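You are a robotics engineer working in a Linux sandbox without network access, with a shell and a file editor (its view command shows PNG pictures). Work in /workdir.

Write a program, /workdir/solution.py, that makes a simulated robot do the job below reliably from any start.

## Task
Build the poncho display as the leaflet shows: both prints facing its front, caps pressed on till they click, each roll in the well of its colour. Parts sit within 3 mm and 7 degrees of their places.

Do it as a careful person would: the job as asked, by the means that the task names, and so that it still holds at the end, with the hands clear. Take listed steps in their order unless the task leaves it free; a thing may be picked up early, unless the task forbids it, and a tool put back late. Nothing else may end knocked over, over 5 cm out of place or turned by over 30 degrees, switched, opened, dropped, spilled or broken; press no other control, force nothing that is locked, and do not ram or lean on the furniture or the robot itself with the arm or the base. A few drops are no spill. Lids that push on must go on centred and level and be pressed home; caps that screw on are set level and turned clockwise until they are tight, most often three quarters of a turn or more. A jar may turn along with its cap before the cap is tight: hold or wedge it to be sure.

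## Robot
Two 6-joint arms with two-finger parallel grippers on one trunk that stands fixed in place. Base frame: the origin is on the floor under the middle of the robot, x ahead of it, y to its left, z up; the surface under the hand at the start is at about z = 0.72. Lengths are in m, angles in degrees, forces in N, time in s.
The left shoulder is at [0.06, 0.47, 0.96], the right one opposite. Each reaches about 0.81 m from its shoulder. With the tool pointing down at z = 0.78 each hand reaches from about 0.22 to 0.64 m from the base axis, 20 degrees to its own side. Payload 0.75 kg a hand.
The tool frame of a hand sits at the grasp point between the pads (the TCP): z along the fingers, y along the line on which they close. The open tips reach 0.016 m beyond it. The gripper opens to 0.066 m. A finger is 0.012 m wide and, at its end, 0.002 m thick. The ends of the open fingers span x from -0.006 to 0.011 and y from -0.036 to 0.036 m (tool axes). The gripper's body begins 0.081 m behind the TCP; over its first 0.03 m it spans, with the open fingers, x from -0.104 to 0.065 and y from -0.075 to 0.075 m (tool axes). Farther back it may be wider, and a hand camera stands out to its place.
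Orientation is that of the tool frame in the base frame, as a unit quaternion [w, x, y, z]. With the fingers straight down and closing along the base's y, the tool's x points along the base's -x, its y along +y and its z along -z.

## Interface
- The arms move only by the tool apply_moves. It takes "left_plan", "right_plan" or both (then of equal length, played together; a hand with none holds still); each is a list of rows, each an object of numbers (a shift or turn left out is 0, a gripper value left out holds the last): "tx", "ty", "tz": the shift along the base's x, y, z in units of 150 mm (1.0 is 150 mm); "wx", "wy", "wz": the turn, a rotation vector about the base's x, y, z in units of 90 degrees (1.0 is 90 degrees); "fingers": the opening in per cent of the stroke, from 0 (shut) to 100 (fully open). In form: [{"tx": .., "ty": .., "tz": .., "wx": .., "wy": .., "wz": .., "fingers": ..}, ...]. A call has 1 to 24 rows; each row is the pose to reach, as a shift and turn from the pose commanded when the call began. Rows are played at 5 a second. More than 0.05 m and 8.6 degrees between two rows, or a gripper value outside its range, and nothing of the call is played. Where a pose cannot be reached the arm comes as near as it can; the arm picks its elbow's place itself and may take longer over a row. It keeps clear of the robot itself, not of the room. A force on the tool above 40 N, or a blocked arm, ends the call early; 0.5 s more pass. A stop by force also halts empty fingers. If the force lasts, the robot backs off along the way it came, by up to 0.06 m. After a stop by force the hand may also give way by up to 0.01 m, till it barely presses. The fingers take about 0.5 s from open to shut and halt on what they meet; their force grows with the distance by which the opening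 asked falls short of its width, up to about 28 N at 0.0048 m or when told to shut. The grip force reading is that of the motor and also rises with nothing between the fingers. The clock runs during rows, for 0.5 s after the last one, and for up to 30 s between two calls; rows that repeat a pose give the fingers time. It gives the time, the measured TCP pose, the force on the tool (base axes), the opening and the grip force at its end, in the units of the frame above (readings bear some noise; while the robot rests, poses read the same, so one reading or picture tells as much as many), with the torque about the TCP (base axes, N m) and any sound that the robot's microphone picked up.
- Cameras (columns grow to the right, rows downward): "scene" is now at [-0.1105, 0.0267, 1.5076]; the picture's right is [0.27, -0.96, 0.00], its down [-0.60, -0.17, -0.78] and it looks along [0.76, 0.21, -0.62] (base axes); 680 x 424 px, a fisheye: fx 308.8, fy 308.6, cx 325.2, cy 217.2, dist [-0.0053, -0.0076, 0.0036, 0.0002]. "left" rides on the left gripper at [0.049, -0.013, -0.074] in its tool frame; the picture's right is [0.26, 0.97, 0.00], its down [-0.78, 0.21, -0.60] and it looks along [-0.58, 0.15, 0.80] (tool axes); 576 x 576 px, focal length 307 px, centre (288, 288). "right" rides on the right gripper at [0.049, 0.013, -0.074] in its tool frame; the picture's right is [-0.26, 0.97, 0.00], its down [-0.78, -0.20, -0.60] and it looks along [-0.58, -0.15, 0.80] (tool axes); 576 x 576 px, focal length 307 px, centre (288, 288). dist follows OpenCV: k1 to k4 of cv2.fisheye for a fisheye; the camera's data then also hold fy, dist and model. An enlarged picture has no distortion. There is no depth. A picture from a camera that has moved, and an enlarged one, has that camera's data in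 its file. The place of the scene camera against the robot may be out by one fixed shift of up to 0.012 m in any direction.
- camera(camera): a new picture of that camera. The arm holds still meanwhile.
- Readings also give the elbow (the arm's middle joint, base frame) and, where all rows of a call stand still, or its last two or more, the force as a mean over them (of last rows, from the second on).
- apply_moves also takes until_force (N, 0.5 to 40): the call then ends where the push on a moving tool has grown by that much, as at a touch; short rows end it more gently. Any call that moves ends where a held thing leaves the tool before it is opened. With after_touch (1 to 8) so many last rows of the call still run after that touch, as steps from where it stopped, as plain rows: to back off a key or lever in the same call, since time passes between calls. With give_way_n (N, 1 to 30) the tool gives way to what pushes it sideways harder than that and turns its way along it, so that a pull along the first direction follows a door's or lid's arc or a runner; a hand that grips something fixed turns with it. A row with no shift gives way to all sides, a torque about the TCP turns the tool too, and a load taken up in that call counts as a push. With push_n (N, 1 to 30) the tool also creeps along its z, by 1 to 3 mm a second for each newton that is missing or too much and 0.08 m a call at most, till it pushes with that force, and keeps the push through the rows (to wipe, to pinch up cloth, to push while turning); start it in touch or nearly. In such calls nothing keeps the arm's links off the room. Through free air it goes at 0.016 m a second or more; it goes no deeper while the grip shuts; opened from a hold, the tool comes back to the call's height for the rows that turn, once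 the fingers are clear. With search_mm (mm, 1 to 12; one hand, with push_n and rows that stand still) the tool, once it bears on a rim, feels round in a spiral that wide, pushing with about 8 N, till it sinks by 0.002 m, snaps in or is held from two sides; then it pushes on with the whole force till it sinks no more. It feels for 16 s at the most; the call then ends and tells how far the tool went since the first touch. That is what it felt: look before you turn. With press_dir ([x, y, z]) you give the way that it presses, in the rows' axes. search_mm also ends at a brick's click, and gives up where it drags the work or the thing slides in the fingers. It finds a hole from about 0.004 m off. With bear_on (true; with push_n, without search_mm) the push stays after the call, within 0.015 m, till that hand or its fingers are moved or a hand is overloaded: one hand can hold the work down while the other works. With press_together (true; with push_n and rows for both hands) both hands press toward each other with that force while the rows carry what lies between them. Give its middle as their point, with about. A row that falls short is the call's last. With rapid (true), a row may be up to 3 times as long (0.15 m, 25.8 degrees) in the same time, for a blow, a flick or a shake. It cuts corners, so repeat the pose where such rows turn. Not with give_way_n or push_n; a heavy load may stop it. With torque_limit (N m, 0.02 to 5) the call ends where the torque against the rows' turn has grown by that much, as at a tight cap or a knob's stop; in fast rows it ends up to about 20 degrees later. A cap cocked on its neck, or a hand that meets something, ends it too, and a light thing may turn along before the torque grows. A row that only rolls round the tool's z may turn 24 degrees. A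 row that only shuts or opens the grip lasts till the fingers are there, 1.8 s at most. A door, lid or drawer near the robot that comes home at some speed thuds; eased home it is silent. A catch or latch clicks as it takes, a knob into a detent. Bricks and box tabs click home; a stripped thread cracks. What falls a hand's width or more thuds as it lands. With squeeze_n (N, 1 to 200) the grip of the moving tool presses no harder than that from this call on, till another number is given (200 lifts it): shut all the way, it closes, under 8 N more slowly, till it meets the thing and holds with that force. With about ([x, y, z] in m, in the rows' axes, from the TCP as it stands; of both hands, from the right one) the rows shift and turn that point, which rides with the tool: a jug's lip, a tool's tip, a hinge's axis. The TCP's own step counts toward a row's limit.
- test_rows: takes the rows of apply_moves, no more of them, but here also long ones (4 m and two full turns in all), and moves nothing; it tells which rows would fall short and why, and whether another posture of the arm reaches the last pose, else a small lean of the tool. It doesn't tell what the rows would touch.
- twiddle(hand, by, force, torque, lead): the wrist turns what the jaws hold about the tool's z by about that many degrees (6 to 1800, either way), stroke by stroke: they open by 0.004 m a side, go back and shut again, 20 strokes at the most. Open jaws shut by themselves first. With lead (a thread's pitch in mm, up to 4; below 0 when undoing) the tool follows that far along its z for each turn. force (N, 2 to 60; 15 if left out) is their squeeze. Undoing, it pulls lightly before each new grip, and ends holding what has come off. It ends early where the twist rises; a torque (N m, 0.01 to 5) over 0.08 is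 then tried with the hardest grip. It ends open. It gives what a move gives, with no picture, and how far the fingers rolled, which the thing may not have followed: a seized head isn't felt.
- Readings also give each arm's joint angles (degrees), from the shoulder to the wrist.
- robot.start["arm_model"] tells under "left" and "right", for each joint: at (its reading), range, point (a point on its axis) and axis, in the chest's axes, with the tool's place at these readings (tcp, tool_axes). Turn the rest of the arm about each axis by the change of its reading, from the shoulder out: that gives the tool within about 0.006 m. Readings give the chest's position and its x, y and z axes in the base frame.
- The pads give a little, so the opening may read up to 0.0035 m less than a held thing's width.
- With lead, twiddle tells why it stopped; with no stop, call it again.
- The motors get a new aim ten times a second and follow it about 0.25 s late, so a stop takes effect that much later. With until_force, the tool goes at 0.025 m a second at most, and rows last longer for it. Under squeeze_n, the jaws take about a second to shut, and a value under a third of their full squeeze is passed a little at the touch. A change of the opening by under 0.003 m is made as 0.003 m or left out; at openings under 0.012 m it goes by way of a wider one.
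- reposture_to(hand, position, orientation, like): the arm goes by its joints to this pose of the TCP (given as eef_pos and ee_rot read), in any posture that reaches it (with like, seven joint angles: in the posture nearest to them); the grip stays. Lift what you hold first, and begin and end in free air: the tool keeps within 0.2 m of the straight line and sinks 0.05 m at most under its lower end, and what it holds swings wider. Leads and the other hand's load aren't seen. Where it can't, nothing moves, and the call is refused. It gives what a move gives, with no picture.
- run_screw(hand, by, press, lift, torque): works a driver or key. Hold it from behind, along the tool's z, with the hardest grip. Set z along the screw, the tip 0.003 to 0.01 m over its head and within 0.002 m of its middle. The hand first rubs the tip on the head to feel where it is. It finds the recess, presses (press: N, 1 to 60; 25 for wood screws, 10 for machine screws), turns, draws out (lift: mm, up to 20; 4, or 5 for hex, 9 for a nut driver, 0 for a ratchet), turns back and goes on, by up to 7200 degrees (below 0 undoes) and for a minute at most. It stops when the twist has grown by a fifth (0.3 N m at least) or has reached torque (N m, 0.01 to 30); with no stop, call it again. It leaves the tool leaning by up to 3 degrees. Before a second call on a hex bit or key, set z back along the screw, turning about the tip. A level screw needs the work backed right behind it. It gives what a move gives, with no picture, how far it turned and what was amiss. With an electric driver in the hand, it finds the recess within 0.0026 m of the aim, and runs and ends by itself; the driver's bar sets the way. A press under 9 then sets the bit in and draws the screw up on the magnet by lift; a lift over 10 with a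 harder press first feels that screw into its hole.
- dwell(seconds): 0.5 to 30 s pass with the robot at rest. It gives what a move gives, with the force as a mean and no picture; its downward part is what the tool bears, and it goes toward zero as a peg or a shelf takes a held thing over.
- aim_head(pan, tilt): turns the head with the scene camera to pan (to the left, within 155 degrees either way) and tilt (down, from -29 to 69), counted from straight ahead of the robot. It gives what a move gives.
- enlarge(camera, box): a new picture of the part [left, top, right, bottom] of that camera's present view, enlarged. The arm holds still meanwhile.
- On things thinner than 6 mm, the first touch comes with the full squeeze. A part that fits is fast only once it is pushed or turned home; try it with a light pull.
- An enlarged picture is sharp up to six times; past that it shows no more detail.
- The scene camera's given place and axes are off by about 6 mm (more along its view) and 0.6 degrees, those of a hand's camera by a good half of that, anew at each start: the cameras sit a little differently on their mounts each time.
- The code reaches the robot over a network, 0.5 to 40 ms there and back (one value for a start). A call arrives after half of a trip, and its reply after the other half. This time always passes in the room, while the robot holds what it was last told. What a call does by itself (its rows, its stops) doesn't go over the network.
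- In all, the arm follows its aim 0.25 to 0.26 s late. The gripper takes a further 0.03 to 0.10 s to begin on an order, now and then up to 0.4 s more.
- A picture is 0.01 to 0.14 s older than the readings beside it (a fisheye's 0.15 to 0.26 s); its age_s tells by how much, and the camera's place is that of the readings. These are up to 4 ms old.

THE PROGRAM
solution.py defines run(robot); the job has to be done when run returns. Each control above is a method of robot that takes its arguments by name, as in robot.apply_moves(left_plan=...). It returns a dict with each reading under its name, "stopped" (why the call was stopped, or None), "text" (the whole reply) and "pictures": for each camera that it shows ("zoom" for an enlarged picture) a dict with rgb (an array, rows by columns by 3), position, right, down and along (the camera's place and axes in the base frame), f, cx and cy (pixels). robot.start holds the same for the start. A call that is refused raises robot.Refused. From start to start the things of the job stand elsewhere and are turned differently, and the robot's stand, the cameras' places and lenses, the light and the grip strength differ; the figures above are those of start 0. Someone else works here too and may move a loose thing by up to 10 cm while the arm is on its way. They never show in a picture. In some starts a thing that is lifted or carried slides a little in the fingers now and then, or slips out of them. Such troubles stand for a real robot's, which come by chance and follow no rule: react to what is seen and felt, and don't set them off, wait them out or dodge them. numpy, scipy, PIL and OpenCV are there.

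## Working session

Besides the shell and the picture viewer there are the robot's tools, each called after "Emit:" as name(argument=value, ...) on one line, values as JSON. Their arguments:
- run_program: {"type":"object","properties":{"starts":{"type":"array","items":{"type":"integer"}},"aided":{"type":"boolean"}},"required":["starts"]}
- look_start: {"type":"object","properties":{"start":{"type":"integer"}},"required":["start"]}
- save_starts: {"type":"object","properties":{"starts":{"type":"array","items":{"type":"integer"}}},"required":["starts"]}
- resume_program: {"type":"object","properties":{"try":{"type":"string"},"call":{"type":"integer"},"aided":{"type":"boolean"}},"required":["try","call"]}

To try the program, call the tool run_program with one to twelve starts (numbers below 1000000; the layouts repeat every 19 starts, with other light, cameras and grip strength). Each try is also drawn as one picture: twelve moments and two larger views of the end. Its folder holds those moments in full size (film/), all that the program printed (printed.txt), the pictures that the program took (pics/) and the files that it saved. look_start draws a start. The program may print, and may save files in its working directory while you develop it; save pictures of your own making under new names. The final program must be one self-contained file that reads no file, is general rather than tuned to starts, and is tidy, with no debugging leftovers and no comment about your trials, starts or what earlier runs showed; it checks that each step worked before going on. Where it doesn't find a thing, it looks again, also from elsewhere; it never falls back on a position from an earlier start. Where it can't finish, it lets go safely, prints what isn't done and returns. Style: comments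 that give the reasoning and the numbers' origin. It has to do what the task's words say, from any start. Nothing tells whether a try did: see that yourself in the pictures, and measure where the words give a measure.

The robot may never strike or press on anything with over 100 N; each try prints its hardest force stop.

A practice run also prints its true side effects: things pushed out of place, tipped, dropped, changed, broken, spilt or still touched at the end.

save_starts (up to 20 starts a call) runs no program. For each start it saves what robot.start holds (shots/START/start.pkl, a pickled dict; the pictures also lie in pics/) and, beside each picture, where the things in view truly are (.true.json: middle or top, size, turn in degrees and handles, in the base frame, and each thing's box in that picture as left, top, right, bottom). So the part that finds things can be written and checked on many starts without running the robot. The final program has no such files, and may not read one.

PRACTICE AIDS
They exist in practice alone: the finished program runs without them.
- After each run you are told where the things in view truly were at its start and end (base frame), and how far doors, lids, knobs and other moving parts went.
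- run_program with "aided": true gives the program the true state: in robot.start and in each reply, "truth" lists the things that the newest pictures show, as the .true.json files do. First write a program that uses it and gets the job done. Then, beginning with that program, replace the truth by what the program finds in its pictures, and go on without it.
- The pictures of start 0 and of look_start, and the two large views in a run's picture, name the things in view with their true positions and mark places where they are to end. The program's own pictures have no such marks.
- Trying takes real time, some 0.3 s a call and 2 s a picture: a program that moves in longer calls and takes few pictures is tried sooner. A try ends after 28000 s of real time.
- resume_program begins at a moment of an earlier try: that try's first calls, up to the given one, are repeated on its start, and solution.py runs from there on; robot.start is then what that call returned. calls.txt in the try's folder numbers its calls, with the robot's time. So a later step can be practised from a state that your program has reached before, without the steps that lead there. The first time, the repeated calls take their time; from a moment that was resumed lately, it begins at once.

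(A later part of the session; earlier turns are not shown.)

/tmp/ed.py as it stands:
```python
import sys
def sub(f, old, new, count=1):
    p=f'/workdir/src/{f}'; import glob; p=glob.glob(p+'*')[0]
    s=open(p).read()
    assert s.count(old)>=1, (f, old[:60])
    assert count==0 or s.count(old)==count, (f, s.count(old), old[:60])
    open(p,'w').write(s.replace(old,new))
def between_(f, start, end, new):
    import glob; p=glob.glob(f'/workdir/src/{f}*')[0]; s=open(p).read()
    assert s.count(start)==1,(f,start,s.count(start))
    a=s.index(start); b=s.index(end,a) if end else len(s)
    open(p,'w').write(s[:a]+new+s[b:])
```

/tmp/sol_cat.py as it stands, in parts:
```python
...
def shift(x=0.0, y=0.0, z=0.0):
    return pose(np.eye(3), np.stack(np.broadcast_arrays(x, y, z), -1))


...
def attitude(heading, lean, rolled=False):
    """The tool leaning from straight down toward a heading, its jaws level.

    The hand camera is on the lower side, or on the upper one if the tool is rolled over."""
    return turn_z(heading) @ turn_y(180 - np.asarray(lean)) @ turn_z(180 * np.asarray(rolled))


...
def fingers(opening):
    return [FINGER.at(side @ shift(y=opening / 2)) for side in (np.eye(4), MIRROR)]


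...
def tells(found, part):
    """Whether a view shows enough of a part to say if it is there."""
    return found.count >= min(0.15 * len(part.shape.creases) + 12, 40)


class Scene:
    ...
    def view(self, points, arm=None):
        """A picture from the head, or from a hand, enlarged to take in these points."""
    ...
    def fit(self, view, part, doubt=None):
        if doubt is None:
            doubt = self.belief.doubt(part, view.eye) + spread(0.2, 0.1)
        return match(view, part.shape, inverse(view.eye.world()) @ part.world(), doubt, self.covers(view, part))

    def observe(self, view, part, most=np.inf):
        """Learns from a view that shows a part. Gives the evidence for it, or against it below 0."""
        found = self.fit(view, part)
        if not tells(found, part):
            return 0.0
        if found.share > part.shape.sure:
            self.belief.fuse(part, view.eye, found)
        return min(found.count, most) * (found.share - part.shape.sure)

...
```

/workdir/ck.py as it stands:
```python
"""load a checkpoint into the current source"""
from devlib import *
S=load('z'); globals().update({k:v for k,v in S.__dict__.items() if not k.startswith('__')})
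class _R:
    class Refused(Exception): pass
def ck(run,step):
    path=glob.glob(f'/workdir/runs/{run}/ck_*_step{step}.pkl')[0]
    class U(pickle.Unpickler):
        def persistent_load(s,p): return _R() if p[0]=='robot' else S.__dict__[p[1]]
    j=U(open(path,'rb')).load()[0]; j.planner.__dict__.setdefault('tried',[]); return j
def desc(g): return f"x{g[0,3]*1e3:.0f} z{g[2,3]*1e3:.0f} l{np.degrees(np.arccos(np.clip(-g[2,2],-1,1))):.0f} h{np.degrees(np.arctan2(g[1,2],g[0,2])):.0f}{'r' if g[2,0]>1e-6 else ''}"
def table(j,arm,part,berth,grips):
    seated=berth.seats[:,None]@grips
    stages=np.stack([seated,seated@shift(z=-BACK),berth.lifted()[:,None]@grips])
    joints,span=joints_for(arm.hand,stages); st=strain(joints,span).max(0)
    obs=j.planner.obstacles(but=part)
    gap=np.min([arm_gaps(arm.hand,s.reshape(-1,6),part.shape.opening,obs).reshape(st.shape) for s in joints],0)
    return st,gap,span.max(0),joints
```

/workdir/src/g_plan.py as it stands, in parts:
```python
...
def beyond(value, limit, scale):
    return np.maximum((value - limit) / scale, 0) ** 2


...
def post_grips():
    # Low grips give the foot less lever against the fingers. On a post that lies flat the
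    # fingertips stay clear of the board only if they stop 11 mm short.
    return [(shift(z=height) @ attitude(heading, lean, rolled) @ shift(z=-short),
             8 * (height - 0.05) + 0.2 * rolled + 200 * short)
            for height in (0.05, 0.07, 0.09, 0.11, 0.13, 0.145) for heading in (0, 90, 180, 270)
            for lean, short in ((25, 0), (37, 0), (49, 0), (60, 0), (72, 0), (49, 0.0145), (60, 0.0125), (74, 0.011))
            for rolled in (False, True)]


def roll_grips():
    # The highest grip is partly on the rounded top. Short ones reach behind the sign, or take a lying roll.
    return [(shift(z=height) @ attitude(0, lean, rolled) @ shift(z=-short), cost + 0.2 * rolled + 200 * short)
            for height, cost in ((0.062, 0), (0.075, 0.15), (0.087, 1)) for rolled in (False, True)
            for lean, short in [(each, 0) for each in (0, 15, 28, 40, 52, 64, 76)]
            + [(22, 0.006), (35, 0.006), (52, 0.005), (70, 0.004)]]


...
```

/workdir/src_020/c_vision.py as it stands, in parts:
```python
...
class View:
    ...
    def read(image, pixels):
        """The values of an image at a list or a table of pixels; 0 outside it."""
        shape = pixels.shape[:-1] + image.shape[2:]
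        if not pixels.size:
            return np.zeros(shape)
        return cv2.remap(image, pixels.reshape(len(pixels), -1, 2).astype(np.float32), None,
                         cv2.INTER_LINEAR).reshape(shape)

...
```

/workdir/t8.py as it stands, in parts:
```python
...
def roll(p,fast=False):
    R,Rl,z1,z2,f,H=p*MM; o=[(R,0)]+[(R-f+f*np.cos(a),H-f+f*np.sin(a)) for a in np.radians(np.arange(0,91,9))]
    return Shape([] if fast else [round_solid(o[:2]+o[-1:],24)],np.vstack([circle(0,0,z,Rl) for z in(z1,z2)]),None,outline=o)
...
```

```bash
cd /workdir && cat src/e_arm.py && cat dev.py && cat dry.py && cat held_data.py | head -80
```

```text
# ---------------------------------------------------------------------------- moving an arm

# What the joint offsets do not explain of a tool's pose; it changes with the posture.
WANDER = spread(0.5, 0.1)
# Of each joint's drive in N m/rad, from how far it gives under a known load.
STIFFNESS = np.array([43, 200, 170, 10, 42, 10])
# A joint comes to rest short of its command: it sags under the arm's weight, and its friction
# grows with that load. The figures are a fit to the lag of the joints at rest, in degrees.
WEIGHTS = (0.83, 1.53, 0.49)        # for each metre of lever of the elbow, the wrist and the tool
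SAG = np.array([0, 1, 0.72, 4.5, 2.3, 14])
FRICTION = np.array([0.14, 0.15, 0.08, 0.14, 0.19, 0.13])
LOAD_FRICTION = np.array([0, 0.57, 0.57, 0, 0, 0])
# Drawn in and high up, where an arm hides nothing of the board from the head.
PARKED = np.radians([15, -30, 112, 0, 90, 0])


def camera_pose(picture):
    u, _, v = np.linalg.svd(np.column_stack([picture['right'], picture['down'], picture['along']]))
    return pose(u @ v, picture['position'])


def lead(hand, joints, sense, push):
    """How far a command has to lead joints that turn in some sense, to exert a wrench as well."""
    frames, rates = links(hand, joints), jacobian(hand, joints)
    masses = frames[2], frames[4], frames[5] @ shift(-0.021)
    load = sum(wrench(frame[:3, 3], (0, 0, -weight)) @ rates * (np.arange(6) < bearers)
               for frame, weight, bearers in zip(masses, WEIGHTS, (2, 3, 6)))
    return np.radians(sense * (FRICTION + LOAD_FRICTION * np.abs(load)) - SAG * load) + push @ rates / STIFFNESS


def duration(hand, path):
    """Rows that each leg of a joint path takes at full speed, well within a row's limits."""
    tools = tool_at(hand, path)
    distance, angle = apart(tools[:-1], tools[1:])
    return np.max([distance / 0.04, angle / (7 * DEG), np.abs(np.diff(path, axis=0)).max(1) / (9 * DEG)], 0)


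def resampled(hand, path, steps):
    """A joint path cut up anew; steps(total) gives the cuts, counted in rows at full speed."""
    fine = np.vstack([np.linspace(a, b, 12, endpoint=False) for a, b in itertools.pairwise(path)] + [path[-1]])
    clock = np.r_[0, np.cumsum(duration(hand, fine) + 1e-9)]
    cuts = steps(clock[-1])
    return np.column_stack([np.interp(cuts, clock, joint) for joint in fine.T])


def eased(total, speed):
    """Cuts that start gently and end slowly, so that the joints stop where their leads say."""
    cuts, step = [0.0], 0.15
    while cuts[-1] < total:
        step = min(speed, 2 * step, 0.45 * (total - cuts[-1]) + 0.02)
        cuts.append(min(total, cuts[-1] + step))
    return np.array(cuts[1:])


class Arm:
    def __init__(self, robot, belief, hand, team):
        self.robot, self.hand, self.team = robot, hand, team
        self.joints = Joints(belief, hand)
        self.tool = Frame(belief, np.eye(4), WANDER, self.joints)
        self.command, self.sense, self.width, self.heard = None, np.zeros(6), STROKE, ''
        self.note(robot.start)
        # The task puts a hand camera's error at a good half of 6 mm and 0.6 degrees.
        self.lens = robot.start['pictures'][hand]
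        self.eye = Frame(belief, inverse(self.joints.world()) @ camera_pose(self.lens), spread(3, 0.35), self.tool)

    def note(self, reply):
        """Takes the readings; the tool's pose has finer digits than the joints and sharpens them."""
        joints = np.radians(np.delete(reply[self.hand + '_joint angles'], 2))
        w, x, y, z = reply[self.hand + '_ee_rot']
        read = pose(Rotation.from_quat([x, y, z, w]).as_matrix(), reply[self.hand + '_eef_pos'])
        tool = tool_at(self.hand, joints)
        scale = 1 / np.r_[[0.08 * MM] * 3, [0.04 * DEG] * 3]
        rates = scale[:, None] * (adjoint(inverse(tool)) @ jacobian(self.hand, joints))
        joints += np.linalg.solve(rates.T @ rates + np.eye(6) / (0.03 * DEG) ** 2,
                                  rates.T @ (scale * untwist(inverse(tool) @ read)))
        kept = np.exp(-np.abs(joints - self.joints.reading).max() / (25 * DEG))
        self.tool.local = twist(kept * untwist(self.tool.local))
        self.tool.belief.loosen(self.tool, (1 - kept ** 2) * WANDER, kept)
        self.joints.reading, self.width = joints, reply[self.hand + '_grip_width']
        self.heard += ' '.join(row for row in reply['text'].splitlines() if row.startswith('heard'))

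    def solids(self, wider=0.0):
        frames = links(self.hand, self.joints.true())
        return ([solid.at(self.tool.world()) for solid in fingers(self.width + wider) + HOUSING]
                + [UPPER_SOLID.at(frames[1]), FORE_SOLID.at(frames[3])])

    def joints_for(self, tools):
        return joints_for(self.hand, tools @ inverse(self.tool.local))[0]

    def reset(self, joints):
        """Goes to a posture by the robot's own means, which makes the commanded pose known."""
        command = tool_at(self.hand, joints + lead(self.hand, joints, 0, np.zeros(6)))
        x, y, z, w = Rotation.from_matrix(command[:3, :3]).as_quat()
        self.command = tool_at(self.hand, self.joints.reading)
        self.note(self.robot.reposture_to(
            hand=self.hand, position=command[:3, 3].tolist(), orientation=[w, x, y, z],
            like=np.insert(np.degrees(joints), 2, 0).tolist()))
        self.command, self.sense = command, np.zeros(6)

    def halt(self, reply, reason):
        """A stop drops the commands of both arms, and rows count from those: so both get new ones."""
        for arm in self.team:
            arm.note(reply)
            with suppress(self.robot.Refused):
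                arm.reset(arm.joints.reading)
        raise Trouble(reason)

    def play(self, commands, opening=None):
        """Sends commanded tool poses as rows, with more between them where they lie far apart."""
        poses = [self.command]
        for command in commands:
            distance, angle = apart(poses[-1], command)
            count = int(max(distance / 0.049, angle / (8.4 * DEG))) + 1
            poses += list(between(poses[-1], command, np.arange(1, count + 1) / count))
        for chunk in np.array_split(np.array(poses[1:]), (len(poses) + 22) // 24):
            shifts = (chunk[:, :3, 3] - self.command[:3, 3]) / 0.15
            turns = untwist(chunk @ inverse(self.command))[:, 3:] / (90 * DEG)
            rows = [dict(zip(('tx', 'ty', 'tz', 'wx', 'wy', 'wz'), row)) for row in np.c_[shifts, turns].tolist()]
            if opening is not None:
                rows[0]['fingers'] = float(np.clip(100 * opening / STROKE, 0, 100))
            reply = self.robot.apply_moves(**{self.hand + '_plan': rows})
            if reply['stopped']:
                self.halt(reply, reply['stopped'])
            self.note(reply)
            self.command = chunk[-1]
        return reply

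    def grip(self, opening):
        self.play([self.command] * 2, opening)

    def run(self, rows, opening=None, forces=None):
        """Goes through true joint positions, one a row, the tool exerting a force in each."""
        commands, anchor = [], self.joints.true()
        for row, force in zip(rows, np.zeros((len(rows), 3)) if forces is None else forces):
            moved = np.abs(row - anchor) > 0.04 * DEG
            self.sense, anchor = np.where(moved, np.sign(row - anchor), self.sense), np.where(moved, row, anchor)
            push = wrench(tool_at(self.hand, row)[:3, 3], force)
            commands.append(row - self.joints.offset + lead(self.hand, row, self.sense, push))
        return self.play(tool_at(self.hand, np.array(commands + commands[-1:])), opening)

    def follow(self, path, speed=1.0, opening=None, free=True):
        """Runs smoothly along a joint path. In free air it ends within a few millimetres."""
        rows = resampled(self.hand, np.vstack([self.joints.true(), path]), lambda total: eased(total, speed))
        reply = self.run(rows, opening)
        distance, angle = apart(tool_at(self.hand, rows[-1]), self.joints.world())
        if free and (distance > 0.011 or angle > 3 * DEG):
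            self.halt(reply, f'the {self.hand} hand stopped {distance / MM:.0f} mm short')

    def path_through(self, tools):
        """The joints for tool poses that lie close together and near the present one."""
        path = self.joints_for(np.array([self.tool.world(), *tools]))
        if (np.abs(np.diff(path, axis=0)) > 35 * DEG).any() or (path < LOWEST).any() or (path > HIGHEST).any():
            raise Trouble(f'the {self.hand} wrist cannot follow a straight move')
        return path[1:]

    def glide(self, tools, speed=0.5, opening=None, free=True):
        """Moves the tool along straight lines through some poses."""
        poses = [self.tool.world()]
        for tool in tools:
            distance, angle = apart(poses[-1], tool)
            count = int(max(distance / 0.015, angle / (5 * DEG))) + 1
            poses += list(between(poses[-1], tool, np.arange(1, count + 1) / count))
        self.follow(self.path_through(poses[1:]), speed, opening, free)

    def haul(self, tool, force):
        """Steps toward a pose with a level force; gives the lag, and the force for the next step."""
        goal = self.joints_for(tool)
        self.run([goal], forces=[force])
        lag = (tool - self.tool.world())[:2, 3]
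        rates = (adjoint(shift(*-tool[:3, 3])) @ jacobian(self.hand, goal))[:2]
        force = force + np.r_[0.6 * np.linalg.solve(rates / STIFFNESS @ rates.T, lag), 0]
        # Some 5 N a hand move the plinth; much more would only mean that it has met something.
        return np.linalg.norm(lag), force * 12 / max(np.linalg.norm(force), 12)


# ===================================================================== development hooks
import pickle as _pk, time as _time, io as _io, traceback as _tb, os as _os
np.set_printoptions(precision=2, suppress=True, linewidth=200)
class _Log:
    f = open('dev.txt', 'w'); bin = open('dev.pkl', 'wb'); calls = 0; t = 0; views = 0; truth = None; cpu0 = _time.process_time(); quiet = 0
def log(*a):
    print(f'[{_Log.calls:3d} {_Log.t:5.0f}s]', *a, file=_Log.f, flush=True)
def dump(*a): _pk.dump(a, _Log.bin); _Log.bin.flush()
class _Robot:
    def __init__(s, r): s._r = r; s.start = r.start; s.Refused = r.Refused
    def __getattr__(s, name):
        def call(**kw):
            try: rep = getattr(s._r, name)(**kw)
            except Exception as e: log('REFUSED', name, str(e)[:300]); raise
            finally: _Log.calls += 1
            t0 = _Log.t; _Log.t = rep.get('time_s', _Log.t)
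            if rep.get('truth'): _Log.truth = rep['truth']
            if name not in ('enlarge', 'camera'):
                if name == 'reposture_to' and _Log.calls > 3:
                    h = kw['hand']; log('   reposture', h, f'{_Log.t - t0:.1f}s moved', ((np.array(rep[h + '_eef_pos']) - _Log.last[h + '_eef_pos']) * 1e3).round(1))
                _Log.last = rep
                extra = [l for l in rep['text'].split('\n') if l and not l.startswith(('time_s', 'left_', 'right_', 'chest', 'head', 'left joints allow', 'right joints allow', 'stops so far'))]
                if extra or rep['stopped']: log('   text:', name, extra, rep['stopped'] if rep['stopped'] not in extra else '')
            return rep
        return call
def mmdeg(T): x = untwist(T); return np.r_[x[:3] * 1e3, np.degrees(x[3:])].round(1)
_view = Scene.view
def _view2(self, points, arm=None):
    v = _view(self, points, arm); _Log.views += 1; v.no = _Log.views; v.cam = arm.hand if arm else 'scene'
    dump('view', v.no, v.cam, _Log.calls, cv2.imencode('.jpg', v.rgb[..., ::-1], [1, 94])[1].tobytes(), v.focal, v.centre, v.eye.world(), _Log.truth); return v
Scene.view = _view2
_fit = Scene.fit
_SH = {BOARD: 'BOARD', PLINTH: 'PLINTH', SIGN: 'SIGN', STRIP: 'STRIP', POST: 'POST', CAP: 'CAP', ROLL: 'ROLL'}
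def _fit2(self, view, part, doubt=None):
    import sys
    t = _time.process_time(); m = _fit(self, view, part, doubt); dt = _time.process_time() - t
    if sys._getframe(1).f_code.co_name == 'audit' and (m.share > part.shape.sure or not tells(m, part)): return m
    exp = inverse(view.eye.world()) @ part.world(); cov = self.covers(view, part)
    E = visible_edges(view, part.shape, m.relative, cov)
    d = self.belief.doubt(part, view.eye) + spread(0.2, 0.1) if doubt is None else doubt
    dump('fit', view.no, part.name, _SH[part.shape], exp, d, m.relative, m.share, E.astype(np.float32), [(s.corners.astype(np.float32), s.planes.astype(np.float32), g) for s, g in cov])
    log(f'   fit v{view.no} {view.cam[0]} {part.name} n={m.count} share={m.share:.2f} d={mmdeg(inverse(exp) @ m.relative)} {dt:.1f}s')
    return m
Scene.fit = _fit2
_follow = Arm.follow
def _follow2(self, path, speed=1.0, opening=None, free=True):
    q0 = self.joints.reading.copy(); t0 = _Log.t
    try: _follow(self, path, speed, opening, free)
    finally:
        goal = np.array(path[-1]); T = tool_at(self.hand, goal); e = (self.joints.world()[:3, 3] - T[:3, 3]) * 1e3
        cmd = joints_for(self.hand, self.command)[0]
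        dump('move', self.hand, q0, np.array(path) - self.joints.offset, cmd, self.joints.reading.copy(), free, speed, self.width)
        log(f'   {self.hand[0]} move {_Log.t - t0:.1f}s to {T[:3, 3].round(3).tolist()} err {e.round(1)} dq {np.degrees(self.joints.true() - goal).round(2)} w={self.width * 1e3:.1f} F={_Log.last[self.hand + "_ft_force"]}')
Arm.follow = _follow2
_run = Arm.run
def _run2(self, rows, opening=None, forces=None):
    r = _run(self, rows, opening, forces)
    if forces is not None and abs(forces[-1][2]) + abs(forces[0][2]) > 0:
        log(f'   {self.hand[0]} push {np.round(forces[-1], 1)} err {((self.joints.world() - tool_at(self.hand, rows[-1]))[:3, 3] * 1e3).round(1)} w={self.width * 1e3:.1f} F={_Log.last[self.hand + "_ft_force"]}')
    return r
Arm.run = _run2
class _P(_pk.Pickler):
    def persistent_id(s, o):
        if isinstance(o, _Robot): return ('robot',)
        if isinstance(o, Shape): return ('g', _SH[o])
        if isinstance(o, type) and globals().get(o.__name__) is o and o.__module__ == Scene.__module__: return ('g', o.__name__)
    def reducer_override(s, o):
        if not isinstance(o, (type, Shape, _Robot)) and type(o).__module__ == Scene.__module__ and hasattr(o, '__dict__') and not callable(o): return (object.__new__, (type(o),), o.__dict__)
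        return NotImplemented
def checkpoint(job, tag):
    _P(open(f'ck_{_Log.calls}_{tag}.pkl', 'wb')).dump((job, _Log.calls, _Log.views)); log('CHECKPOINT', tag, 'cpu', round(_time.process_time() - _Log.cpu0))
def restore(robot, path):
    class U(_pk.Unpickler):
        def persistent_load(s, p): return robot if p[0] == 'robot' else globals()[p[1]]
    job, _Log.calls, _Log.views = U(open(path, 'rb')).load(); job.planner.__dict__.setdefault('tried', []); return job

def _trace(cls, name, fmt):
    f = getattr(cls, name)
    def g(self, *a, **k):
        t = _time.process_time(); r = f(self, *a, **k); log(name.upper(), fmt(self, r, *a), f'{_time.process_time() - t:.1f}s cpu'); return r
    g.__name__ = name; setattr(cls, name, g)
def _desc(g): return f"x{g[0,3]*1e3:.0f} z{g[2,3]*1e3:.0f} lean{np.degrees(np.arccos(np.clip(-g[2,2], -1, 1))):.0f} head{np.degrees(np.arctan2(g[1,2],g[0,2])):.0f}{' rolled' if g[2,0]>1e-6 else ''}"
def _at(p): return f'{p.name} at {p.world()[:3, 3].round(3).tolist()} yaw {yaw_of(p.world()):.0f} tilt {tilt_of(p.world()):.0f}'
_trace(Planner, 'leg', lambda s, r, part, *a: f'{part.name} cost {r.cost:.1f} ' + (f'{r.arm.hand} {r.berth.kind} [{_desc(r.grip)}]' + (f' -> [{_desc(r.next_grip)}]' if r.next_grip is not None else '') if r.arm else ''))
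_trace(Planner, "hook", lambda s, r, arm, well, *a: f"{arm.hand} well {well[0,3]*1e3:.0f} cost {r[0]:.1f} {_desc(r[1])}")
_trace(Job, "burden", lambda s, r, place: f"{place[:2, 3].round(3).tolist()} {yaw_of(place):.0f} {r:.1f}")
_trace(Fitter, 'height_over', lambda s, r, part, frame: f'{part.name} {r*1e3:.1f} rel {mmdeg(inverse(frame) @ part.world())}')
_trace(Arm, 'haul', lambda s, r, tool, force: f'{s.hand} lag {r[0]*1e3:.1f} err {((s.tool.world()[:3,3]-tool[:3,3])*1e3).round(1)} force {np.round(force, 1)} F {_Log.last[s.hand+"_ft_force"]}')
_trace(Arm, 'grip', lambda s, r, o: f'{s.hand} {o*1e3:.0f} -> {s.width*1e3:.1f}')
_trace(Scene, 'confirm', lambda s, r, views, part, *a: f'{part.name} {r:.0f}' + (f' grip [{_desc(inverse(part.local))}] {mmdeg(part.local)[:3]}' if part.parent in [x.tool for x in s.arms] else ''))
_trace(Scene, 'find', lambda s, r, part, *a: _at(part) if r else part.name + ' not found')
_trace(Scene, 'well_colours', lambda s, r: [x.colour for x in r])
_trace(Job, 'sits', lambda s, r, part, seat, *a: f'{part.name} {r} {mmdeg(inverse(s.scene.plinth.world() @ seat) @ part.world())}')
_trace(Part, 'lose', lambda s, r: _at(s))
_back = Handler.back_out
def _back2(self): log('TROUBLE', _tb.format_exc()[-700:]); _back(self)
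Handler.back_out = _back2
_attempt = Job.attempt
def _attempt2(self, task, *a):
    _Log.step += 1
    if _Log.step <= getattr(self, 'done', 0): return True
    if _Log.step > STOP: return True
    log('STEP', _Log.step, task.__name__, [getattr(x, 'hand', x) for x in a]); r = _attempt(self, task, *a)
    self.done = _Log.step; checkpoint(self, f'step{_Log.step}'); return r
Job.attempt = _attempt2; _Log.step = 0; STOP = 999; RESUME = None
def run(robot):
    robot = _Robot(robot)
    try: (restore(robot, RESUME) if RESUME else Job(robot)).build()
    except Exception:
        log(_tb.format_exc()); print(_tb.format_exc()[-600:])
"""Dry run: perfect arms and eyes, no contact. usage: dry.py start[:drop=name,x,y,yaw,kind] ..."""
from devlib import *
S=load('z'); globals().update({k:v for k,v in S.__dict__.items() if not k.startswith('__')})
class Fake:
    class Refused(Exception): pass
    def __init__(s,i): s.start=pickle.load(open(f'/workdir/shots/{i}/start.pkl','rb'))
S.lead=lambda *a: np.zeros(6)
T=[0]; JOB=[None]; OUT=[]
def play(s,commands,opening=None):
    T[0]+=len(commands)*.2+.5
    s.joints.reading=joints_for(s.hand,np.array(commands[-1]))[0]; s.command=commands[-1]
    if opening is not None:
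        s.width=min(opening,STROKE)
        for p in s_parts():
            if p.shape in GRIPS and min(depths(sol.planes[None],s.tool.world()[None,:3,3]+.008*s.tool.world()[None,:3,2])[0] for sol in p.solids())<.003 and opening==0: s.width=p.shape.width-.001
def s_parts(): return JOB[0].scene.parts
Arm.play=play
def reset(s,j): s.joints.reading=j.copy(); s.command=tool_at(s.hand,j)
Arm.reset=reset
_run=Arm.run
def run_(s,rows,opening=None,forces=None):
    if forces is not None and forces[-1][2]<-8: s.heard+='heard: snap'
    return _run(s,rows,opening,forces)
Arm.run=run_
class V:
    def __init__(s,eye): s.eye=eye
def view(s,points,arm=None): T[0]+=.3; assert points.shape[1]==3; return V(arm.eye if arm else s.eye)
Scene.view=view; Scene.overview=view; Scene.in_sight=lambda *a:100
Scene.fit=lambda s,v,p,d=None: Match(inverse(v.eye.world())@p.world(),100,.9,np.eye(6)*1e6,np.zeros(6))
Scene.slides=lambda *a: []
Scene.well_colours=lambda s:s.rolls
def survey(j):
    sc=j.scene; tr=json.load(open(f'/workdir/shots/{j.no}/pics/000_scene.true.json'))['things']
    def T(t,z=0): return shift(*t['centre'][:2],BOARD_TOP+z)@turn_z(t['yaw'])
    def get(n): return [t for t in tr if n in t['name']]
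    sc.eye=Frame(sc.belief,shift(-.1,0,1.5),spread(8,.6))
    sc.board.put(T(get('board')[0]),STANDING); sc.plinth.put(T(get('plinth')[0],.04),STANDING)
    for p,t in zip([sc.sign,sc.strip,*sc.posts,*sc.caps,*sc.rolls],get('sign')+get('strip')+get('post')+get('cap')+[get(c+' poncho')[0] for c in ROLL_COLOURS]):
        p.put(T(t),STANDING); sc.stands+=[s.at(inverse(sc.board.world())@p.world()) for s in p.shape.stand]
    for a in sc.arms: a.reset(PARKED)
Job.survey=survey
def desc(g): return f"x{g[0,3]*1e3:.0f} z{g[2,3]*1e3:.0f} l{np.degrees(np.arccos(np.clip(-g[2,2],-1,1))):.0f}{'r' if g[2,0]>1e-6 else ''}"
_leg=Planner.leg
def leg(s,part,goal,holder=None):
    r=_leg(s,part,goal,holder)
    if sys._getframe(1).f_code.co_name!='bring': return r
    OUT.append(f"{part.name[:3]}:{r.arm.hand[0].upper()}{r.cost:.0f}[{desc(r.grip)}]{r.berth.kind[0] if r.berth.kind!='home' else ''}" if r.arm else part.name+':FAIL'); return r
Planner.leg=leg
_sl=Handler.slide_plinth
def sl(s,goal): p=s.scene.plinth.world(); _sl(s,goal); q=s.scene.plinth.world(); OUT.append(f'slide{apart(p,q)[0]*1e3:.0f}->({q[0,3]:.3f},{q[1,3]:.3f})')
Handler.slide_plinth=sl
_back=Handler.back_out
def back(s):
    import traceback; e=sys.exc_info()[1]
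    if not isinstance(e,Trouble): traceback.print_exc()
    _back(s)
Handler.back_out=back
def make(i):
    j=JOB[0]=Job(Fake(i)); j.no=i; T[0]=0; OUT.clear(); return j
if __name__=='__main__':
    for i in map(int,sys.argv[1:]):
        t=time.process_time(); j=make(i); j.build(); print(i,f'sim {T[0]:.0f}s cpu {time.process_time()-t:.0f}s',' '.join(OUT),flush=True)
"""collects all measure() calls of earlier runs: views, believed poses, covers"""
from ck import *
import re
from rep import read
out=[]
for run in sorted(glob.glob('/workdir/runs/01[89]_*')):
    name=run.split('/')[-1]
    V,F,M=read(name)
    try: j=ck(name,6)
    except Exception: continue
    eye={a.hand:a.eye.local for a in j.scene.arms}
    vs=[]; seen=set()
    for l in open(run+'/dev.txt'):
        m=re.search(r'fit v(\d+) ',l)
        if m: vs.append(int(m[1])); continue
        m=re.match(r'\[ *(\d+).*CONFIRM (.*?) (-?\d+) grip (.*)',l)
        if m and vs:
            nos=sorted(set(vs[-4:]))
            if len(nos)==2 and nos[0] not in seen:
                seen.add(nos[0])
                fits=[[f for f in F if f[1]==n and f[2]==m[2]] for n in nos]
                hand=V[nos[0]][2]
                if hand in eye and all(len(f)>=2 for f in fits):
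                    out.append(dict(run=name,call=int(m[1]),part=m[2],shape=fits[0][0][3],ev=int(m[3]),text=m[4],eye=eye[hand],views=[V[n][:8] for n in nos],
                        fits=[[(f[4],f[6],f[7],len(f[8])) for f in fs[:2]] for fs in fits],covers=[fs[0][9] for fs in fits],first=vs[-4]))
        if 'CONFIRM' in l: vs=[]
pickle.dump(out,open('/tmp/held.pkl','wb')); print(len(out))
import collections; print(collections.Counter(o['shape'] for o in out))
```

```bash
cd /workdir && cat /tmp/rh.py; cat held.py; cat /tmp/sl2.py; python3 /tmp/sl2.py 020 | tail -40
```

```text
import sys; sys.path.insert(0,'/workdir')
from ck import *
H=(0.05,0.056,0.062,0.068,0.075,0.087)
def grips(h): return usable(ROLL,[(shift(z=h) @ attitude(0, lean, rolled) @ shift(z=-short), 0.2 * rolled + 200 * short) for rolled in (False, True)
            for lean, short in [(each, 0) for each in (0, 8,15, 22, 28, 34, 40, 46,52, 58, 64, 70, 76)] + [(22, 0.006), (35, 0.006), (52, 0.005), (70, 0.004)]])
G={h:grips(h) for h in H}
for run in sys.argv[1:]:
    row=[]
    for step in range(12,18):
        try: j=ck(run,step)
        except Exception: continue
        todo=[w for w in j.order_of_wells() if j.rolls[w] not in j.seats]
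        part=j.rolls[todo[0]]; goal=j.berth_in_plinth(part,ROLL_SEATS[todo[0]]); o=j.planner.origin(part); r=[]
        for h in H:
            g,l=G[h]; r.append(min((j.planner.costs(a,part,o,g).min(0)+j.planner.costs(a,part,goal,g).min(0)+l).min() for a in j.scene.arms))
        row.append(part.name[:3]+' '+' '.join('-' if np.isinf(x) else f'{x:.0f}' for x in r))
    print(run[4:],round(yaw_of(j.scene.plinth.world())),' | '.join(row),flush=True)
from ck import *
from rep import mkview
D=pickle.load(open('/tmp/held.pkl','rb'))
def build(c,noise=0,rng=None):
    sc=object.__new__(Scene); b=sc.belief=Belief()
    tool=Frame(b,np.eye(4),spread(.5,.1)); eye=Frame(b,c['eye'],spread(.3,.1),tool)
    part=Part(b,c['part'],S.__dict__[c['shape']],'wood'); hl=c['eye']@inverse(c['views'][0][7])@c['views'][1][7]; local=c['eye']@c['fits'][0][0][0] if c['first']==c['views'][0][1] else hl@c['fits'][1][0][0]
    part.put(local,seen_from(local,.3*GRIPPED),tool)
    head=Frame(b,hl,spread(.3,.01))
    views=[]
    for e,fr in zip(c['views'],(eye,head)): v=mkview(e); v.eye=fr; views.append(v)
    cov={v:[(Solid(a.astype(float),p.astype(float)),g) for a,p,g in cs] for v,cs in zip(views,c['covers'])}
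    sc.covers=lambda v,p: cov[v]
    return sc,part,views
def old(sc,views,part):
    local=part.local
    return sc.confirm(views,part,[(AS_IT_IS,seen_from(local,d)) for d in (CREPT,SLID)],hasty=False)
def foot(part):
    c=part.shape.solids[0].corners; return carry(part.local,c[c[:,2]<MM])
def err(part,f):
    g=foot(part)
    return np.linalg.norm(g.mean(0)-f.mean(0))*1e3 if part.shape.outline else np.linalg.norm(g-f,axis=1).max()*1e3
def perturb(part,rng,size=.02,deg=10):
    down=-part.local[:3,2]*(1,0,1); a=rng.normal()*.3; d=unit(down); d=spin([0,a,0])@d
    part.local=inverse(shift(*(d*size*rng.uniform(.5,1.1)))@turn_y(rng.choice([-1,1])*deg*rng.uniform(.3,1.1)))@part.local
if __name__=='__main__':
    rng=np.random.default_rng(0)
    for shape in ('POST','ROLL','SIGN','STRIP','CAP'):
        cs=[c for c in D if c['shape']==shape and c['run'] not in('019_start80','019_start88')]; res=[]
        for c in cs[::len(cs)//24]:
            sc,part,views=build(c); ev=old(sc,views,part); f=foot(part)
            sc,part,views=build(c); perturb(part,rng,.008 if shape in('CAP','STRIP') else .02); ev2=old(sc,views,part); res.append((ev,ev2,err(part,f)))
        print(shape,' '.join(f'{a:.0f}/{b:.0f}:{e:.0f}' for a,b,e in res),flush=True)
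import re,glob,sys,numpy as np
for d in sorted(sum([glob.glob(f'/workdir/runs/{r}_start*') for r in sys.argv[1:]],[])):
    last=None; out=[]; n=0; lastmove=''
    for l in open(d+'/dev.txt'):
        m=re.search(r'\[ *(\d+) .*LEG (.*) cost \S+ (\w+) \w+ \[x(\S+) z(\S+) lean(\S+) ',l)
        if m: leg=(m[2],float(m[4]),float(m[5]),float(m[6]))
        if re.search(r'GRIP \w+ 0 -> ([1-9])',l) : last=leg; n+=1; k=0
        m=re.search(r'\[ *(\d+) .*CONFIRM (.*) (-?\d+) grip \[x(\S+) z(\S+) lean(\S+) ',l)
        if m and last:
            now=(m[2],float(m[4]),float(m[5]),float(m[6])); k+=1
            dz=now[2]-last[2]
            if now[0]==last[0] and abs(dz)>5: out.append(f'{m[1]}:#{n}/{k} {now[0]} z{last[2]:.0f} l{last[3]:.0f} dz{dz:+.0f} dx{now[1]-last[1]:+.0f} dl{now[3]-last[3]:+.0f}')
            last=now
        if 'left the tool' in l and 'text:' in l and 'row 1 ' not in l: out.append(l[1:4]+f':#{n} OUT {last}')
    print(d[-12:],n,' | '.join(out))
020_start102 14 430:#12 OUT ('yellow roll', 0.0, 75.0, 15.0)
020_start103 15 
020_start107 14 
020_start109 21 385:#10/4 strip z32 l43 dz-10 dx+27 dl+0 | 408:#11/4 strip z34 l43 dz-13 dx+25 dl+0 | 412:#11/5 strip z21 l43 dz+14 dx-26 dl-1 | 527:#13/2 orange roll z72 l27 dz+7 dx+0 dl+1 | 655:#19 OUT ('blue roll', -0.0, 75.0, 76.0)
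020_start113 15 
/020_start46 16 179:#3/3 post z88 l25 dz+13 dx+0 dl-2 | 445:#12/2 green roll z75 l39 dz+23 dx-2 dl+0 | 453:#13/1 green roll z75 l40 dz+23 dx-2 dl-1
/020_start71 18 134:#1/1 post z130 l60 dz+19 dx-4 dl-3 | 379:#10/3 strip z28 l45 dz-7 dx+0 dl+1 | 388:#10/5 strip z17 l46 dz+16 dx+19 dl+1
/020_start80 15 
/020_start88 15 285:#7/2 cap z20 l10 dz+7 dx-2 dl-2 | 315:#8/1 strip z33 l0 dz+7 dx+1 dl+7 | 392:#11 OUT ('green roll', -3.0, 80.0, 35.0)
/020_start90 20 
/020_start94 15 
/020_start99 15 
```

```bash
cd /workdir && cat src/b_shapes.py
```

```text
# ------------------------------------------------------------------------------ the parts

# All sizes are measured on the parts. The board's top is the floor that everything stands on.
BOARD_TOP, TABLE_TOP, PLINTH_HIGH = 0.729, 0.720, 0.040
# In the plinth's frame: origin in the middle of its top, x along it, the front toward -y.
SOCKETS = [(x, 0.050, -0.020) for x in both(0.140)]
WELLS = [(0.05 * k - 0.125, -0.012, -0.020) for k in range(6)]
SLOT = (0.0, -0.058, -0.012)
# In a post's frame: origin in the middle of its foot, the groove toward +x.
POST_HIGH, GROOVE_FLOOR, PEG_X, PEG_HIGH = 0.158, 0.020, -0.002, 0.009

# Hue, its tolerance, and the ranges of saturation and brightness with the board's grey as 1.
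# In bright light the warm colours lose red, which shifts them toward green.
COLOURS = {
    'grey': (0, 400, (-1, 0.17), (0.62, 1.45)),
    'pale': (0, 400, (-1, 0.3), (0.6, 9)),
    'teal': (174, 16, (0.28, 0.75), (0.25, 2.0)),
    'cream': (0, 400, (-1, 0.26), (1.05, 9)),
    'wood': (39, 15, (0.15, 0.52), (0.8, 9)),
    'ochre': (42, 9, (0.5, 0.92), (0.25, 2.2)),
    'red': (0, 13, (0.45, 2), (0.5, 9)),
    'orange': (28, 11, (0.45, 2), (0.7, 9)),
    'yellow': (62, 20, (0.4, 2), (0.8, 9)),
    'green': (127, 24, (0.35, 2), (0.4, 9)),
    'blue': (220, 18, (0.4, 2), (0.4, 9)),
    'purple': (272, 24, (0.35, 2), (0.4, 9)),
}
ROLL_COLOURS = ['red', 'orange', 'yellow', 'green', 'blue', 'purple']
AS_IT_IS, ALL_ROUND = np.eye(4), turn_z(np.arange(0, 360, 15))


def line(*corners, step=0.003):
    """Samples along a chain of straight edges, as rows of point and direction."""
    rows = []
    for start, end in itertools.pairwise(np.array(corners, float)):
        length = np.linalg.norm(end - start)
        count = max(2, int(length / step))
        # The last millimetres are left out: at a corner the next edge blurs this one.
        shares = 0.5 + ((np.arange(count) + 0.5) / count - 0.5) * max(0.5, 1 - 0.003 / length)
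        rows.append(np.c_[start + np.outer(shares, end - start), np.tile(unit(end - start), (count, 1))])
    return np.vstack(rows)


def rectangle(x, y, z, long, wide, step=0.003):
    return line(*[(x + a * long / 2, y + b * wide / 2, z)
                  for a, b in ((-1, -1), (1, -1), (1, 1), (-1, 1), (-1, -1))], step=step)


def box_edges(long, wide, low, high, step=0.003):
    return np.vstack([rectangle(0, 0, z, long, wide, step) for z in (low, high)] + [
        line((x, y, low), (x, y, high), step=step) for x in both(long / 2) for y in both(wide / 2)])


def circle(x, y, z, radius, count=36):
    a = np.arange(count) * 2 * np.pi / count
    return np.c_[x + radius * np.cos(a), y + radius * np.sin(a), 0 * a + z, -np.sin(a), np.cos(a), 0 * a]


def lattice(xs, ys, zs):
    return np.array(list(itertools.product(xs, ys, zs)), float)


@dataclass(eq=False)
class Shape:
    """One kind of part, with its origin in the middle of its foot and z up."""
    solids: list
    creases: np.ndarray             # sharp edges
    coloured: np.ndarray            # points that show the part's colour from any side
    outline: tuple = ()             # (radius, height) along a round part's wall
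    width: float = 0.0              # between the jaws
    opening: float = 0.0            # of the jaws on the way to and from it
    cramped: float = 0.0            # by this much less in its place, for want of room
    high: float = 0.0
    stand: list = field(default_factory=list)   # what holds it on the board
    sure: float = 0.5               # the share of its edges that a picture has to show

    @property
    def spins(self):
        """The turns about its axis that make no difference."""
        return ALL_ROUND if self.outline else AS_IT_IS[None]

    def edges(self, eye):
        """The creases, and the contour that a round wall shows to an eye in the part's frame."""
        if not self.outline:
            return self.creases
        wall = line(*[(r, 0, z) for r, z in self.outline], step=0.002)
        r, z, out, up = wall[:, 0], wall[:, 2], wall[:, 5], -wall[:, 3]
        cosine = (r - up * (eye[2] - z) / np.maximum(out, 1e-6)) / max(np.hypot(*eye[:2]), 1e-6)
        rows = [self.creases]
        for side in (-1, 1):
            a = np.arctan2(eye[1], eye[0]) + side * np.arccos(np.clip(cosine, -1, 1))
            points = np.c_[r * np.cos(a), r * np.sin(a), z]
            normals = np.c_[out * np.cos(a), out * np.sin(a), up]
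            rows.append(np.c_[points, unit(np.cross(normals, points - eye))][np.abs(cosine) < 0.97])
        return np.vstack(rows)


def plate(long, high, feet, colour_heights):
    """A 5 mm plate along x with its print toward -y, between two pairs of blocks."""
    return Shape([block(both(long / 2), both(0.0025), (0, high))], box_edges(long, 0.005, 0, high),
                 lattice(np.linspace(-0.45, 0.45, 13) * long, [0], colour_heights),
                 width=0.005, opening=0.026, cramped=0.006, high=high,
                 stand=[block((x - 0.009, x + 0.009), both(0.02), (0, 0.018)) for x in both(feet)])


def post_edges():
    half, lip, flare, back = 0.011, 0.00315, 0.006, 0.003
    rows = [rectangle(0, 0, 0, 0.022, 0.022), circle(PEG_X, 0, POST_HIGH + PEG_HIGH, 0.0026, 10),
            line(*[(x, y, POST_HIGH) for x, y in ((half, flare), (half, half), (-half, half), (-half, -half),
                                                  (half, -half), (half, -flare))], step=0.002),
            line((back, -half, POST_HIGH), (back, half, POST_HIGH), step=0.002)]
    rows += [line((x, y, 0), (x, y, POST_HIGH), step=0.005) for x in both(half) for y in both(half)]
    for side in (-1, 1):
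        rows += [line((half, side * lip, GROOVE_FLOOR), (half, side * lip, POST_HIGH - 0.007), step=0.005),
                 line((half, side * lip, POST_HIGH - 0.007), (half, side * flare, POST_HIGH),
                      (back, side * flare, POST_HIGH), step=0.002)]
    return np.vstack(rows)


BOARD = Shape([block(both(0.42), both(0.17), (-0.009, 0))], rectangle(0, 0, 0, 0.84, 0.34, 0.008),
              lattice(np.linspace(-0.4, 0.4, 11), np.linspace(-0.15, 0.15, 5), [0]))
PLINTH = Shape(
    [block(both(0.165), both(0.072), (-0.028, 0))],
    np.vstack([box_edges(0.330, 0.144, -0.028, 0, 0.006), rectangle(*SLOT[:2], 0, 0.202, 0.0058, 0.005)]
              + [circle(x, y, 0, 0.0244, 28) for x, y, _ in WELLS]
              + [rectangle(x, y, 0, 0.0228, 0.0228, 0.002) for x, y, _ in SOCKETS]),
    lattice(np.linspace(-0.155, 0.155, 12), (-0.045, 0.025, 0.067), [0]),
    sure=0.75)      # a shift by one well leaves two thirds of its edges in place
SIGN = plate(0.272, 0.136, 0.085, (0.025, 0.045, 0.128))
STRIP = plate(0.200, 0.040, 0.070, (0.010, 0.031))
POST = Shape([block(both(0.011), both(0.011), (0, POST_HIGH)),
              round_solid([(0.004, POST_HIGH), (0.0026, POST_HIGH + PEG_HIGH)], 8).at(shift(PEG_X))],
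             post_edges(), lattice(both(0.007), both(0.007), np.linspace(0.03, 0.155, 8)),
             width=0.022, opening=0.046, high=POST_HIGH + PEG_HIGH,
             stand=[block(both(0.019), both(0.019), (0, 0.018))])
CAP_OUTLINE = [(0.0155, 0), (0.0155, 0.012), (0.005, 0.026), (0.001, 0.034)]
ON_CONE = 123       # the tilt in degrees of a cap that lies on its cone
CAP = Shape([round_solid(CAP_OUTLINE[:2]), round_solid([(0.011, 0.012), CAP_OUTLINE[-1]], 8)],
            np.vstack([circle(0, 0, z, radius) for radius, z in CAP_OUTLINE[:2]]),
            np.vstack([circle(0, 0, 0.006, 0.011, 10)[:, :3], lattice([0], [0], (0.008, 0.015, 0.022))]),
            outline=CAP_OUTLINE, width=0.031, opening=0.054, high=0.034)
# A roll's top is rounded off; the label's two borders are its only sharp edges.
ROLL_OUTLINE = [(0.019, 0)] + [(0.0122 + 0.0068 * np.cos(a), 0.0882 + 0.0068 * np.sin(a))
                               for a in np.radians(np.arange(0, 91, 9))]
ROLL = Shape([round_solid(ROLL_OUTLINE[:2] + ROLL_OUTLINE[-1:])],
             np.vstack([circle(0, 0, z, 0.0192) for z in (0.040, 0.070)]),
             np.vstack([circle(0, 0, z, 0.012, 8)[:, :3] for z in (0.010, 0.026, 0.078, 0.090)]),
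             outline=ROLL_OUTLINE, width=0.038, opening=0.058, cramped=0.008, high=0.095,
             stand=[round_solid([(0.026, 0), (0.026, 0.010)])])
PLATES = (SIGN, STRIP)
```

```bash
cd /workdir && cat > /tmp/e1.py <<'EOF'
exec(open('/tmp/ed.py').read())
sub('g_', '''    # Low grips give the foot less lever against the fingers. On a post that lies flat the
    # fingertips stay clear of the board only if they stop 11 mm short.
    return [(shift(z=height) @ attitude(heading, lean, rolled) @ shift(z=-short),
             8 * (height - 0.05) + 0.2 * rolled + 200 * short)
''', '''    # Low grips give the foot less lever against the fingers, and more room to slide. On a post
    # that lies flat the fingertips stay clear of the board only if they stop 11 mm short.
    return [(shift(z=height) @ attitude(heading, lean, rolled) @ shift(z=-short),
             8 * (height - 0.05) + beyond(height, 0.13, 0.01) + 0.2 * rolled + 200 * short)
''')
sub('g_', '''    # The highest grip is partly on the rounded top. Short ones reach behind the sign, or take a lying roll.
    return [(shift(z=height) @ attitude(0, lean, rolled) @ shift(z=-short), cost + 0.2 * rolled + 200 * short)
            for height, cost in ((0.062, 0), (0.075, 0.15), (0.087, 1)) for rolled in (False, True)
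            for lean, short in [(each, 0) for each in (0, 15, 28, 40, 52, 64, 76)]
''', '''    # A low grip keeps a roll that slides down by 3 cm; the highest is partly on the rounded top.
    # Short ones reach behind the sign, or take a lying roll.
    return [(shift(z=height) @ attitude(0, lean, rolled) @ shift(z=-short), cost + 0.2 * rolled + 200 * short)
            for height, cost in ((0.055, 0), (0.064, 0.4), (0.075, 2), (0.087, 4)) for rolled in (False, True)
            for lean, short in [(each, 0) for each in (0, 12, 22, 31, 40, 49, 58, 67, 76)]
''')
EOF
python3 /tmp/e1.py && cat src/c_vision.py | sed -n 95,200p
```

```text
        # An edge is a step of 5 levels or more that runs within some 25 degrees of the model's.
        peak = (here >= before) & (here > after) & (here > 5) & (aslant < 0.45 * here)
        merit = peak * np.minimum(here, 25) * np.exp(-0.5 * (steps / (0.6 * reach)) ** 2)
        best = np.arange(len(pixels)), merit.argmax(1)
        bend = np.minimum(before[best] - 2 * here[best] + after[best], -1e-6)
        return steps[best[1]] + np.clip(0.25 * (before[best] - after[best]) / bend, -1, 1), merit[best] > 0


def doubled(normals):
    return np.stack([normals[..., 0] ** 2 - normals[..., 1] ** 2, 2 * normals[..., 0] * normals[..., 1]], -1)


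def visible_edges(view, shape, relative, covers=()):
    """The edge samples that are in the picture and not behind anything.

    relative is the part's pose in the camera's frame; covers are (solid, margin) in that frame."""
    eye = inverse(relative)[:3, 3]
    edges = shape.edges(eye)
    edges = edges[view.shows(carry(relative, edges[:, :3]))]
    for solid in shape.solids:
        edges = edges[~solid.hides(eye, edges[:, :3], -0.2 * MM)]
    for solid, margin in covers:
        edges = edges[~solid.hides(np.zeros(3), carry(relative, edges[:, :3]), margin)]
    if shape is POST and len(edges):
        # Seen edge-on, the four edges of the groove's face blur into the outline, and would outvote all others.
        outline = ConvexHull(view.pixels(carry(relative, shape.solids[0].corners))).equations
        pixels, normals, _ = view.trace(relative, edges)
        parallel = np.abs(normals @ outline[:, :2].T) > 0.95
        inside = np.where(parallel, -pixels @ outline[:, :2].T - outline[:, 2], np.inf).min(1)
        edges = edges[(inside < 0.02) | (inside > 4)]
    return edges


@dataclass
class Match:
    """How a shape fits a picture."""
    relative: np.ndarray            # its pose in the camera's frame
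    count: int                      # edge samples that should be seen
    share: float                    # of those, the share found
    information: np.ndarray = None  # what the edges tell about a twist from that pose
    pull: np.ndarray = None
    merit: float = -np.inf


def first_guesses(view, edges, relative, doubt, count=4):
    """Twists within the doubt at which the edges fall on edges of the picture.

    Every shift in the picture is tried, for a few values of what else the doubt allows."""
    edges = edges[::len(edges) // 160 + 1]
    pixels, normals, rates = view.trace(relative, edges)
    mean = rates.mean(0)
    sway = mean @ doubt @ mean.T + np.eye(2)
    reach = int(min(3.2 * np.sqrt(np.linalg.eigvalsh(sway)[-1]), 130)) + 1
    gain = doubt @ mean.T @ np.linalg.inv(sway)
    sizes, axes = np.linalg.eigh(doubt - gain @ mean @ doubt)
    rest = axes * np.sqrt(np.maximum(sizes, 0))
    _, sizes, axes = np.linalg.svd((normals[:, None] @ rates)[:, 0] @ rest / np.sqrt(len(edges)), full_matrices=False)
    if reach <= 4 and sizes[0] < 1.3:
        return [np.zeros(6)]
    stride = 1 + reach // 50
    steps = [min(int(2.5 * size / (2 + stride) + 0.4), most) for size, most in zip(sizes, (4, 2, 1))]
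    grain = np.pad(view.grain(0.6 + 0.7 * stride), ((reach, reach), (reach, reach), (0, 0)))
    offsets = np.arange(-reach, reach + 1, stride)
    moves = np.stack(np.meshgrid(offsets, offsets), -1)
    unlikely = (moves @ np.linalg.inv(sway) * moves).sum(-1)
    peaks = []
    for values in itertools.product(*[np.arange(-n, n + 1) * 2.5 / (n + 0.5) for n in steps]):
        change = rest @ axes[:3].T @ values
        pixels, normals, _ = view.trace(relative @ twist(change), edges)
        total = np.zeros(moves.shape, np.float32)
        for (x, y), direction in zip(np.clip(pixels + 0.5, 0, view.size - 1).astype(int), doubled(normals)):
            total += grain[y:y + 2 * reach + 1:stride, x:x + 2 * reach + 1:stride] * direction.astype(np.float32)
        score = (total.sum(-1) / len(edges) - 0.006 * (unlikely + np.dot(values, values))).astype(np.float32)
        tops = np.argwhere(score == cv2.dilate(score, np.ones((5, 5))))
        peaks += [(score[y, x], change + gain @ moves[y, x])
                  for y, x in tops[np.argsort(-score[tuple(tops.T)])[:count]]]
    guesses = []
    for _, change in sorted(peaks, key=lambda peak: -peak[0]):
        if len(guesses) < count and all(np.abs(rates @ (change - other)).mean() > 2.5 for other in guesses):
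            guesses.append(change)
    return guesses


def refine(view, shape, expected, doubt, change, covers):
    """Draws the shape's edges onto the picture's, from a first guess of its twist."""
    relative, prior = expected @ twist(change), np.linalg.inv(doubt)
    for reach in (7, 5, 3, 2):
        if reach in (7, 3):
            edges = visible_edges(view, shape, relative, covers)
        if len(edges) < 12:
            return Match(expected, len(edges), 0.0)
        pixels, normals, rates = view.trace(relative, edges)
        miss, found = view.edge_near(pixels, normals, reach)
        rates = (normals[:, None] @ rates)[:, 0]
        # The shapes are true to about 0.15 mm. Neighbouring samples share that error, so a
        # whole part counts as no more than 24 independent ones.
        noise = np.hypot(0.3, 0.15 * MM * view.focal / carry(relative, edges[:, :3])[:, 2])
        weight = found / noise ** 2 / max(1, found.sum() / 24)
        offset, step = untwist(inverse(expected) @ relative), np.zeros(6)
        for _ in range(3):
            robust = weight / (1 + ((miss - rates @ step) / np.maximum(reach / 4, noise)) ** 2)
            information = rates.T @ (rates * robust[:, None])
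            step = np.linalg.solve(information + prior, rates.T @ (robust * miss) - prior @ offset)
        relative, miss = relative @ twist(step), miss - rates @ step
    share = np.mean(found * np.exp(-0.5 * (miss / (0.6 + noise)) ** 2))
    offset = untwist(inverse(expected) @ relative)
```

```bash
cd /workdir && cat > /tmp/e2.py <<'EOF'
exec(open('/tmp/ed.py').read())
sub('f_', '''        found = self.fit(view, part)
        if not tells(found, part):
            return 0.0
''', '''        found = self.fit(view, part)
        # A hand sees what it holds from so close that a few edges will do.
        if not (tells(found, part) or found.count >= 15 and part.parent is view.eye.parent is not None):
            return 0.0
''')
EOF
python3 /tmp/e2.py && cat devlib.py ck.py && sed -i 's/runs\/01\[89\]_\*/runs\/020_*/' held_data.py && cp /tmp/held.pkl /tmp/held_1819.pkl && python3 held_data.py
```

```text
import pickle, json, glob, os, sys, time
import numpy as np, cv2
np.set_printoptions(precision=4, suppress=True, linewidth=170)
def source(upto='z'):
    return ''.join(open(f).read() for f in sorted(glob.glob('/workdir/src/*.py')) if os.path.basename(f)[0] <= upto)
def load(upto='z'):
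    import types
    m = types.ModuleType('sol'); sys.modules['sol'] = m
    s = source(upto); open('/tmp/sol_cat.py', 'w').write(s)
    exec(compile(s, '/tmp/sol_cat.py', 'exec'), m.__dict__); return m
"""load a checkpoint into the current source"""
from devlib import *
S=load('z'); globals().update({k:v for k,v in S.__dict__.items() if not k.startswith('__')})
class _R:
    class Refused(Exception): pass
def ck(run,step):
    path=glob.glob(f'/workdir/runs/{run}/ck_*_step{step}.pkl')[0]
    class U(pickle.Unpickler):
        def persistent_load(s,p): return _R() if p[0]=='robot' else S.__dict__[p[1]]
    j=U(open(path,'rb')).load()[0]; j.planner.__dict__.setdefault('tried',[]); return j
def desc(g): return f"x{g[0,3]*1e3:.0f} z{g[2,3]*1e3:.0f} l{np.degrees(np.arccos(np.clip(-g[2,2],-1,1))):.0f} h{np.degrees(np.arctan2(g[1,2],g[0,2])):.0f}{'r' if g[2,0]>1e-6 else ''}"
def table(j,arm,part,berth,grips):
    seated=berth.seats[:,None]@grips
    stages=np.stack([seated,seated@shift(z=-BACK),berth.lifted()[:,None]@grips])
    joints,span=joints_for(arm.hand,stages); st=strain(joints,span).max(0)
    obs=j.planner.obstacles(but=part)
    gap=np.min([arm_gaps(arm.hand,s.reshape(-1,6),part.shape.opening,obs).reshape(st.shape) for s in joints],0)
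    return st,gap,span.max(0),joints
588
Counter({'ROLL': 246, 'POST': 103, 'CAP': 92, 'STRIP': 89, 'SIGN': 58})
```

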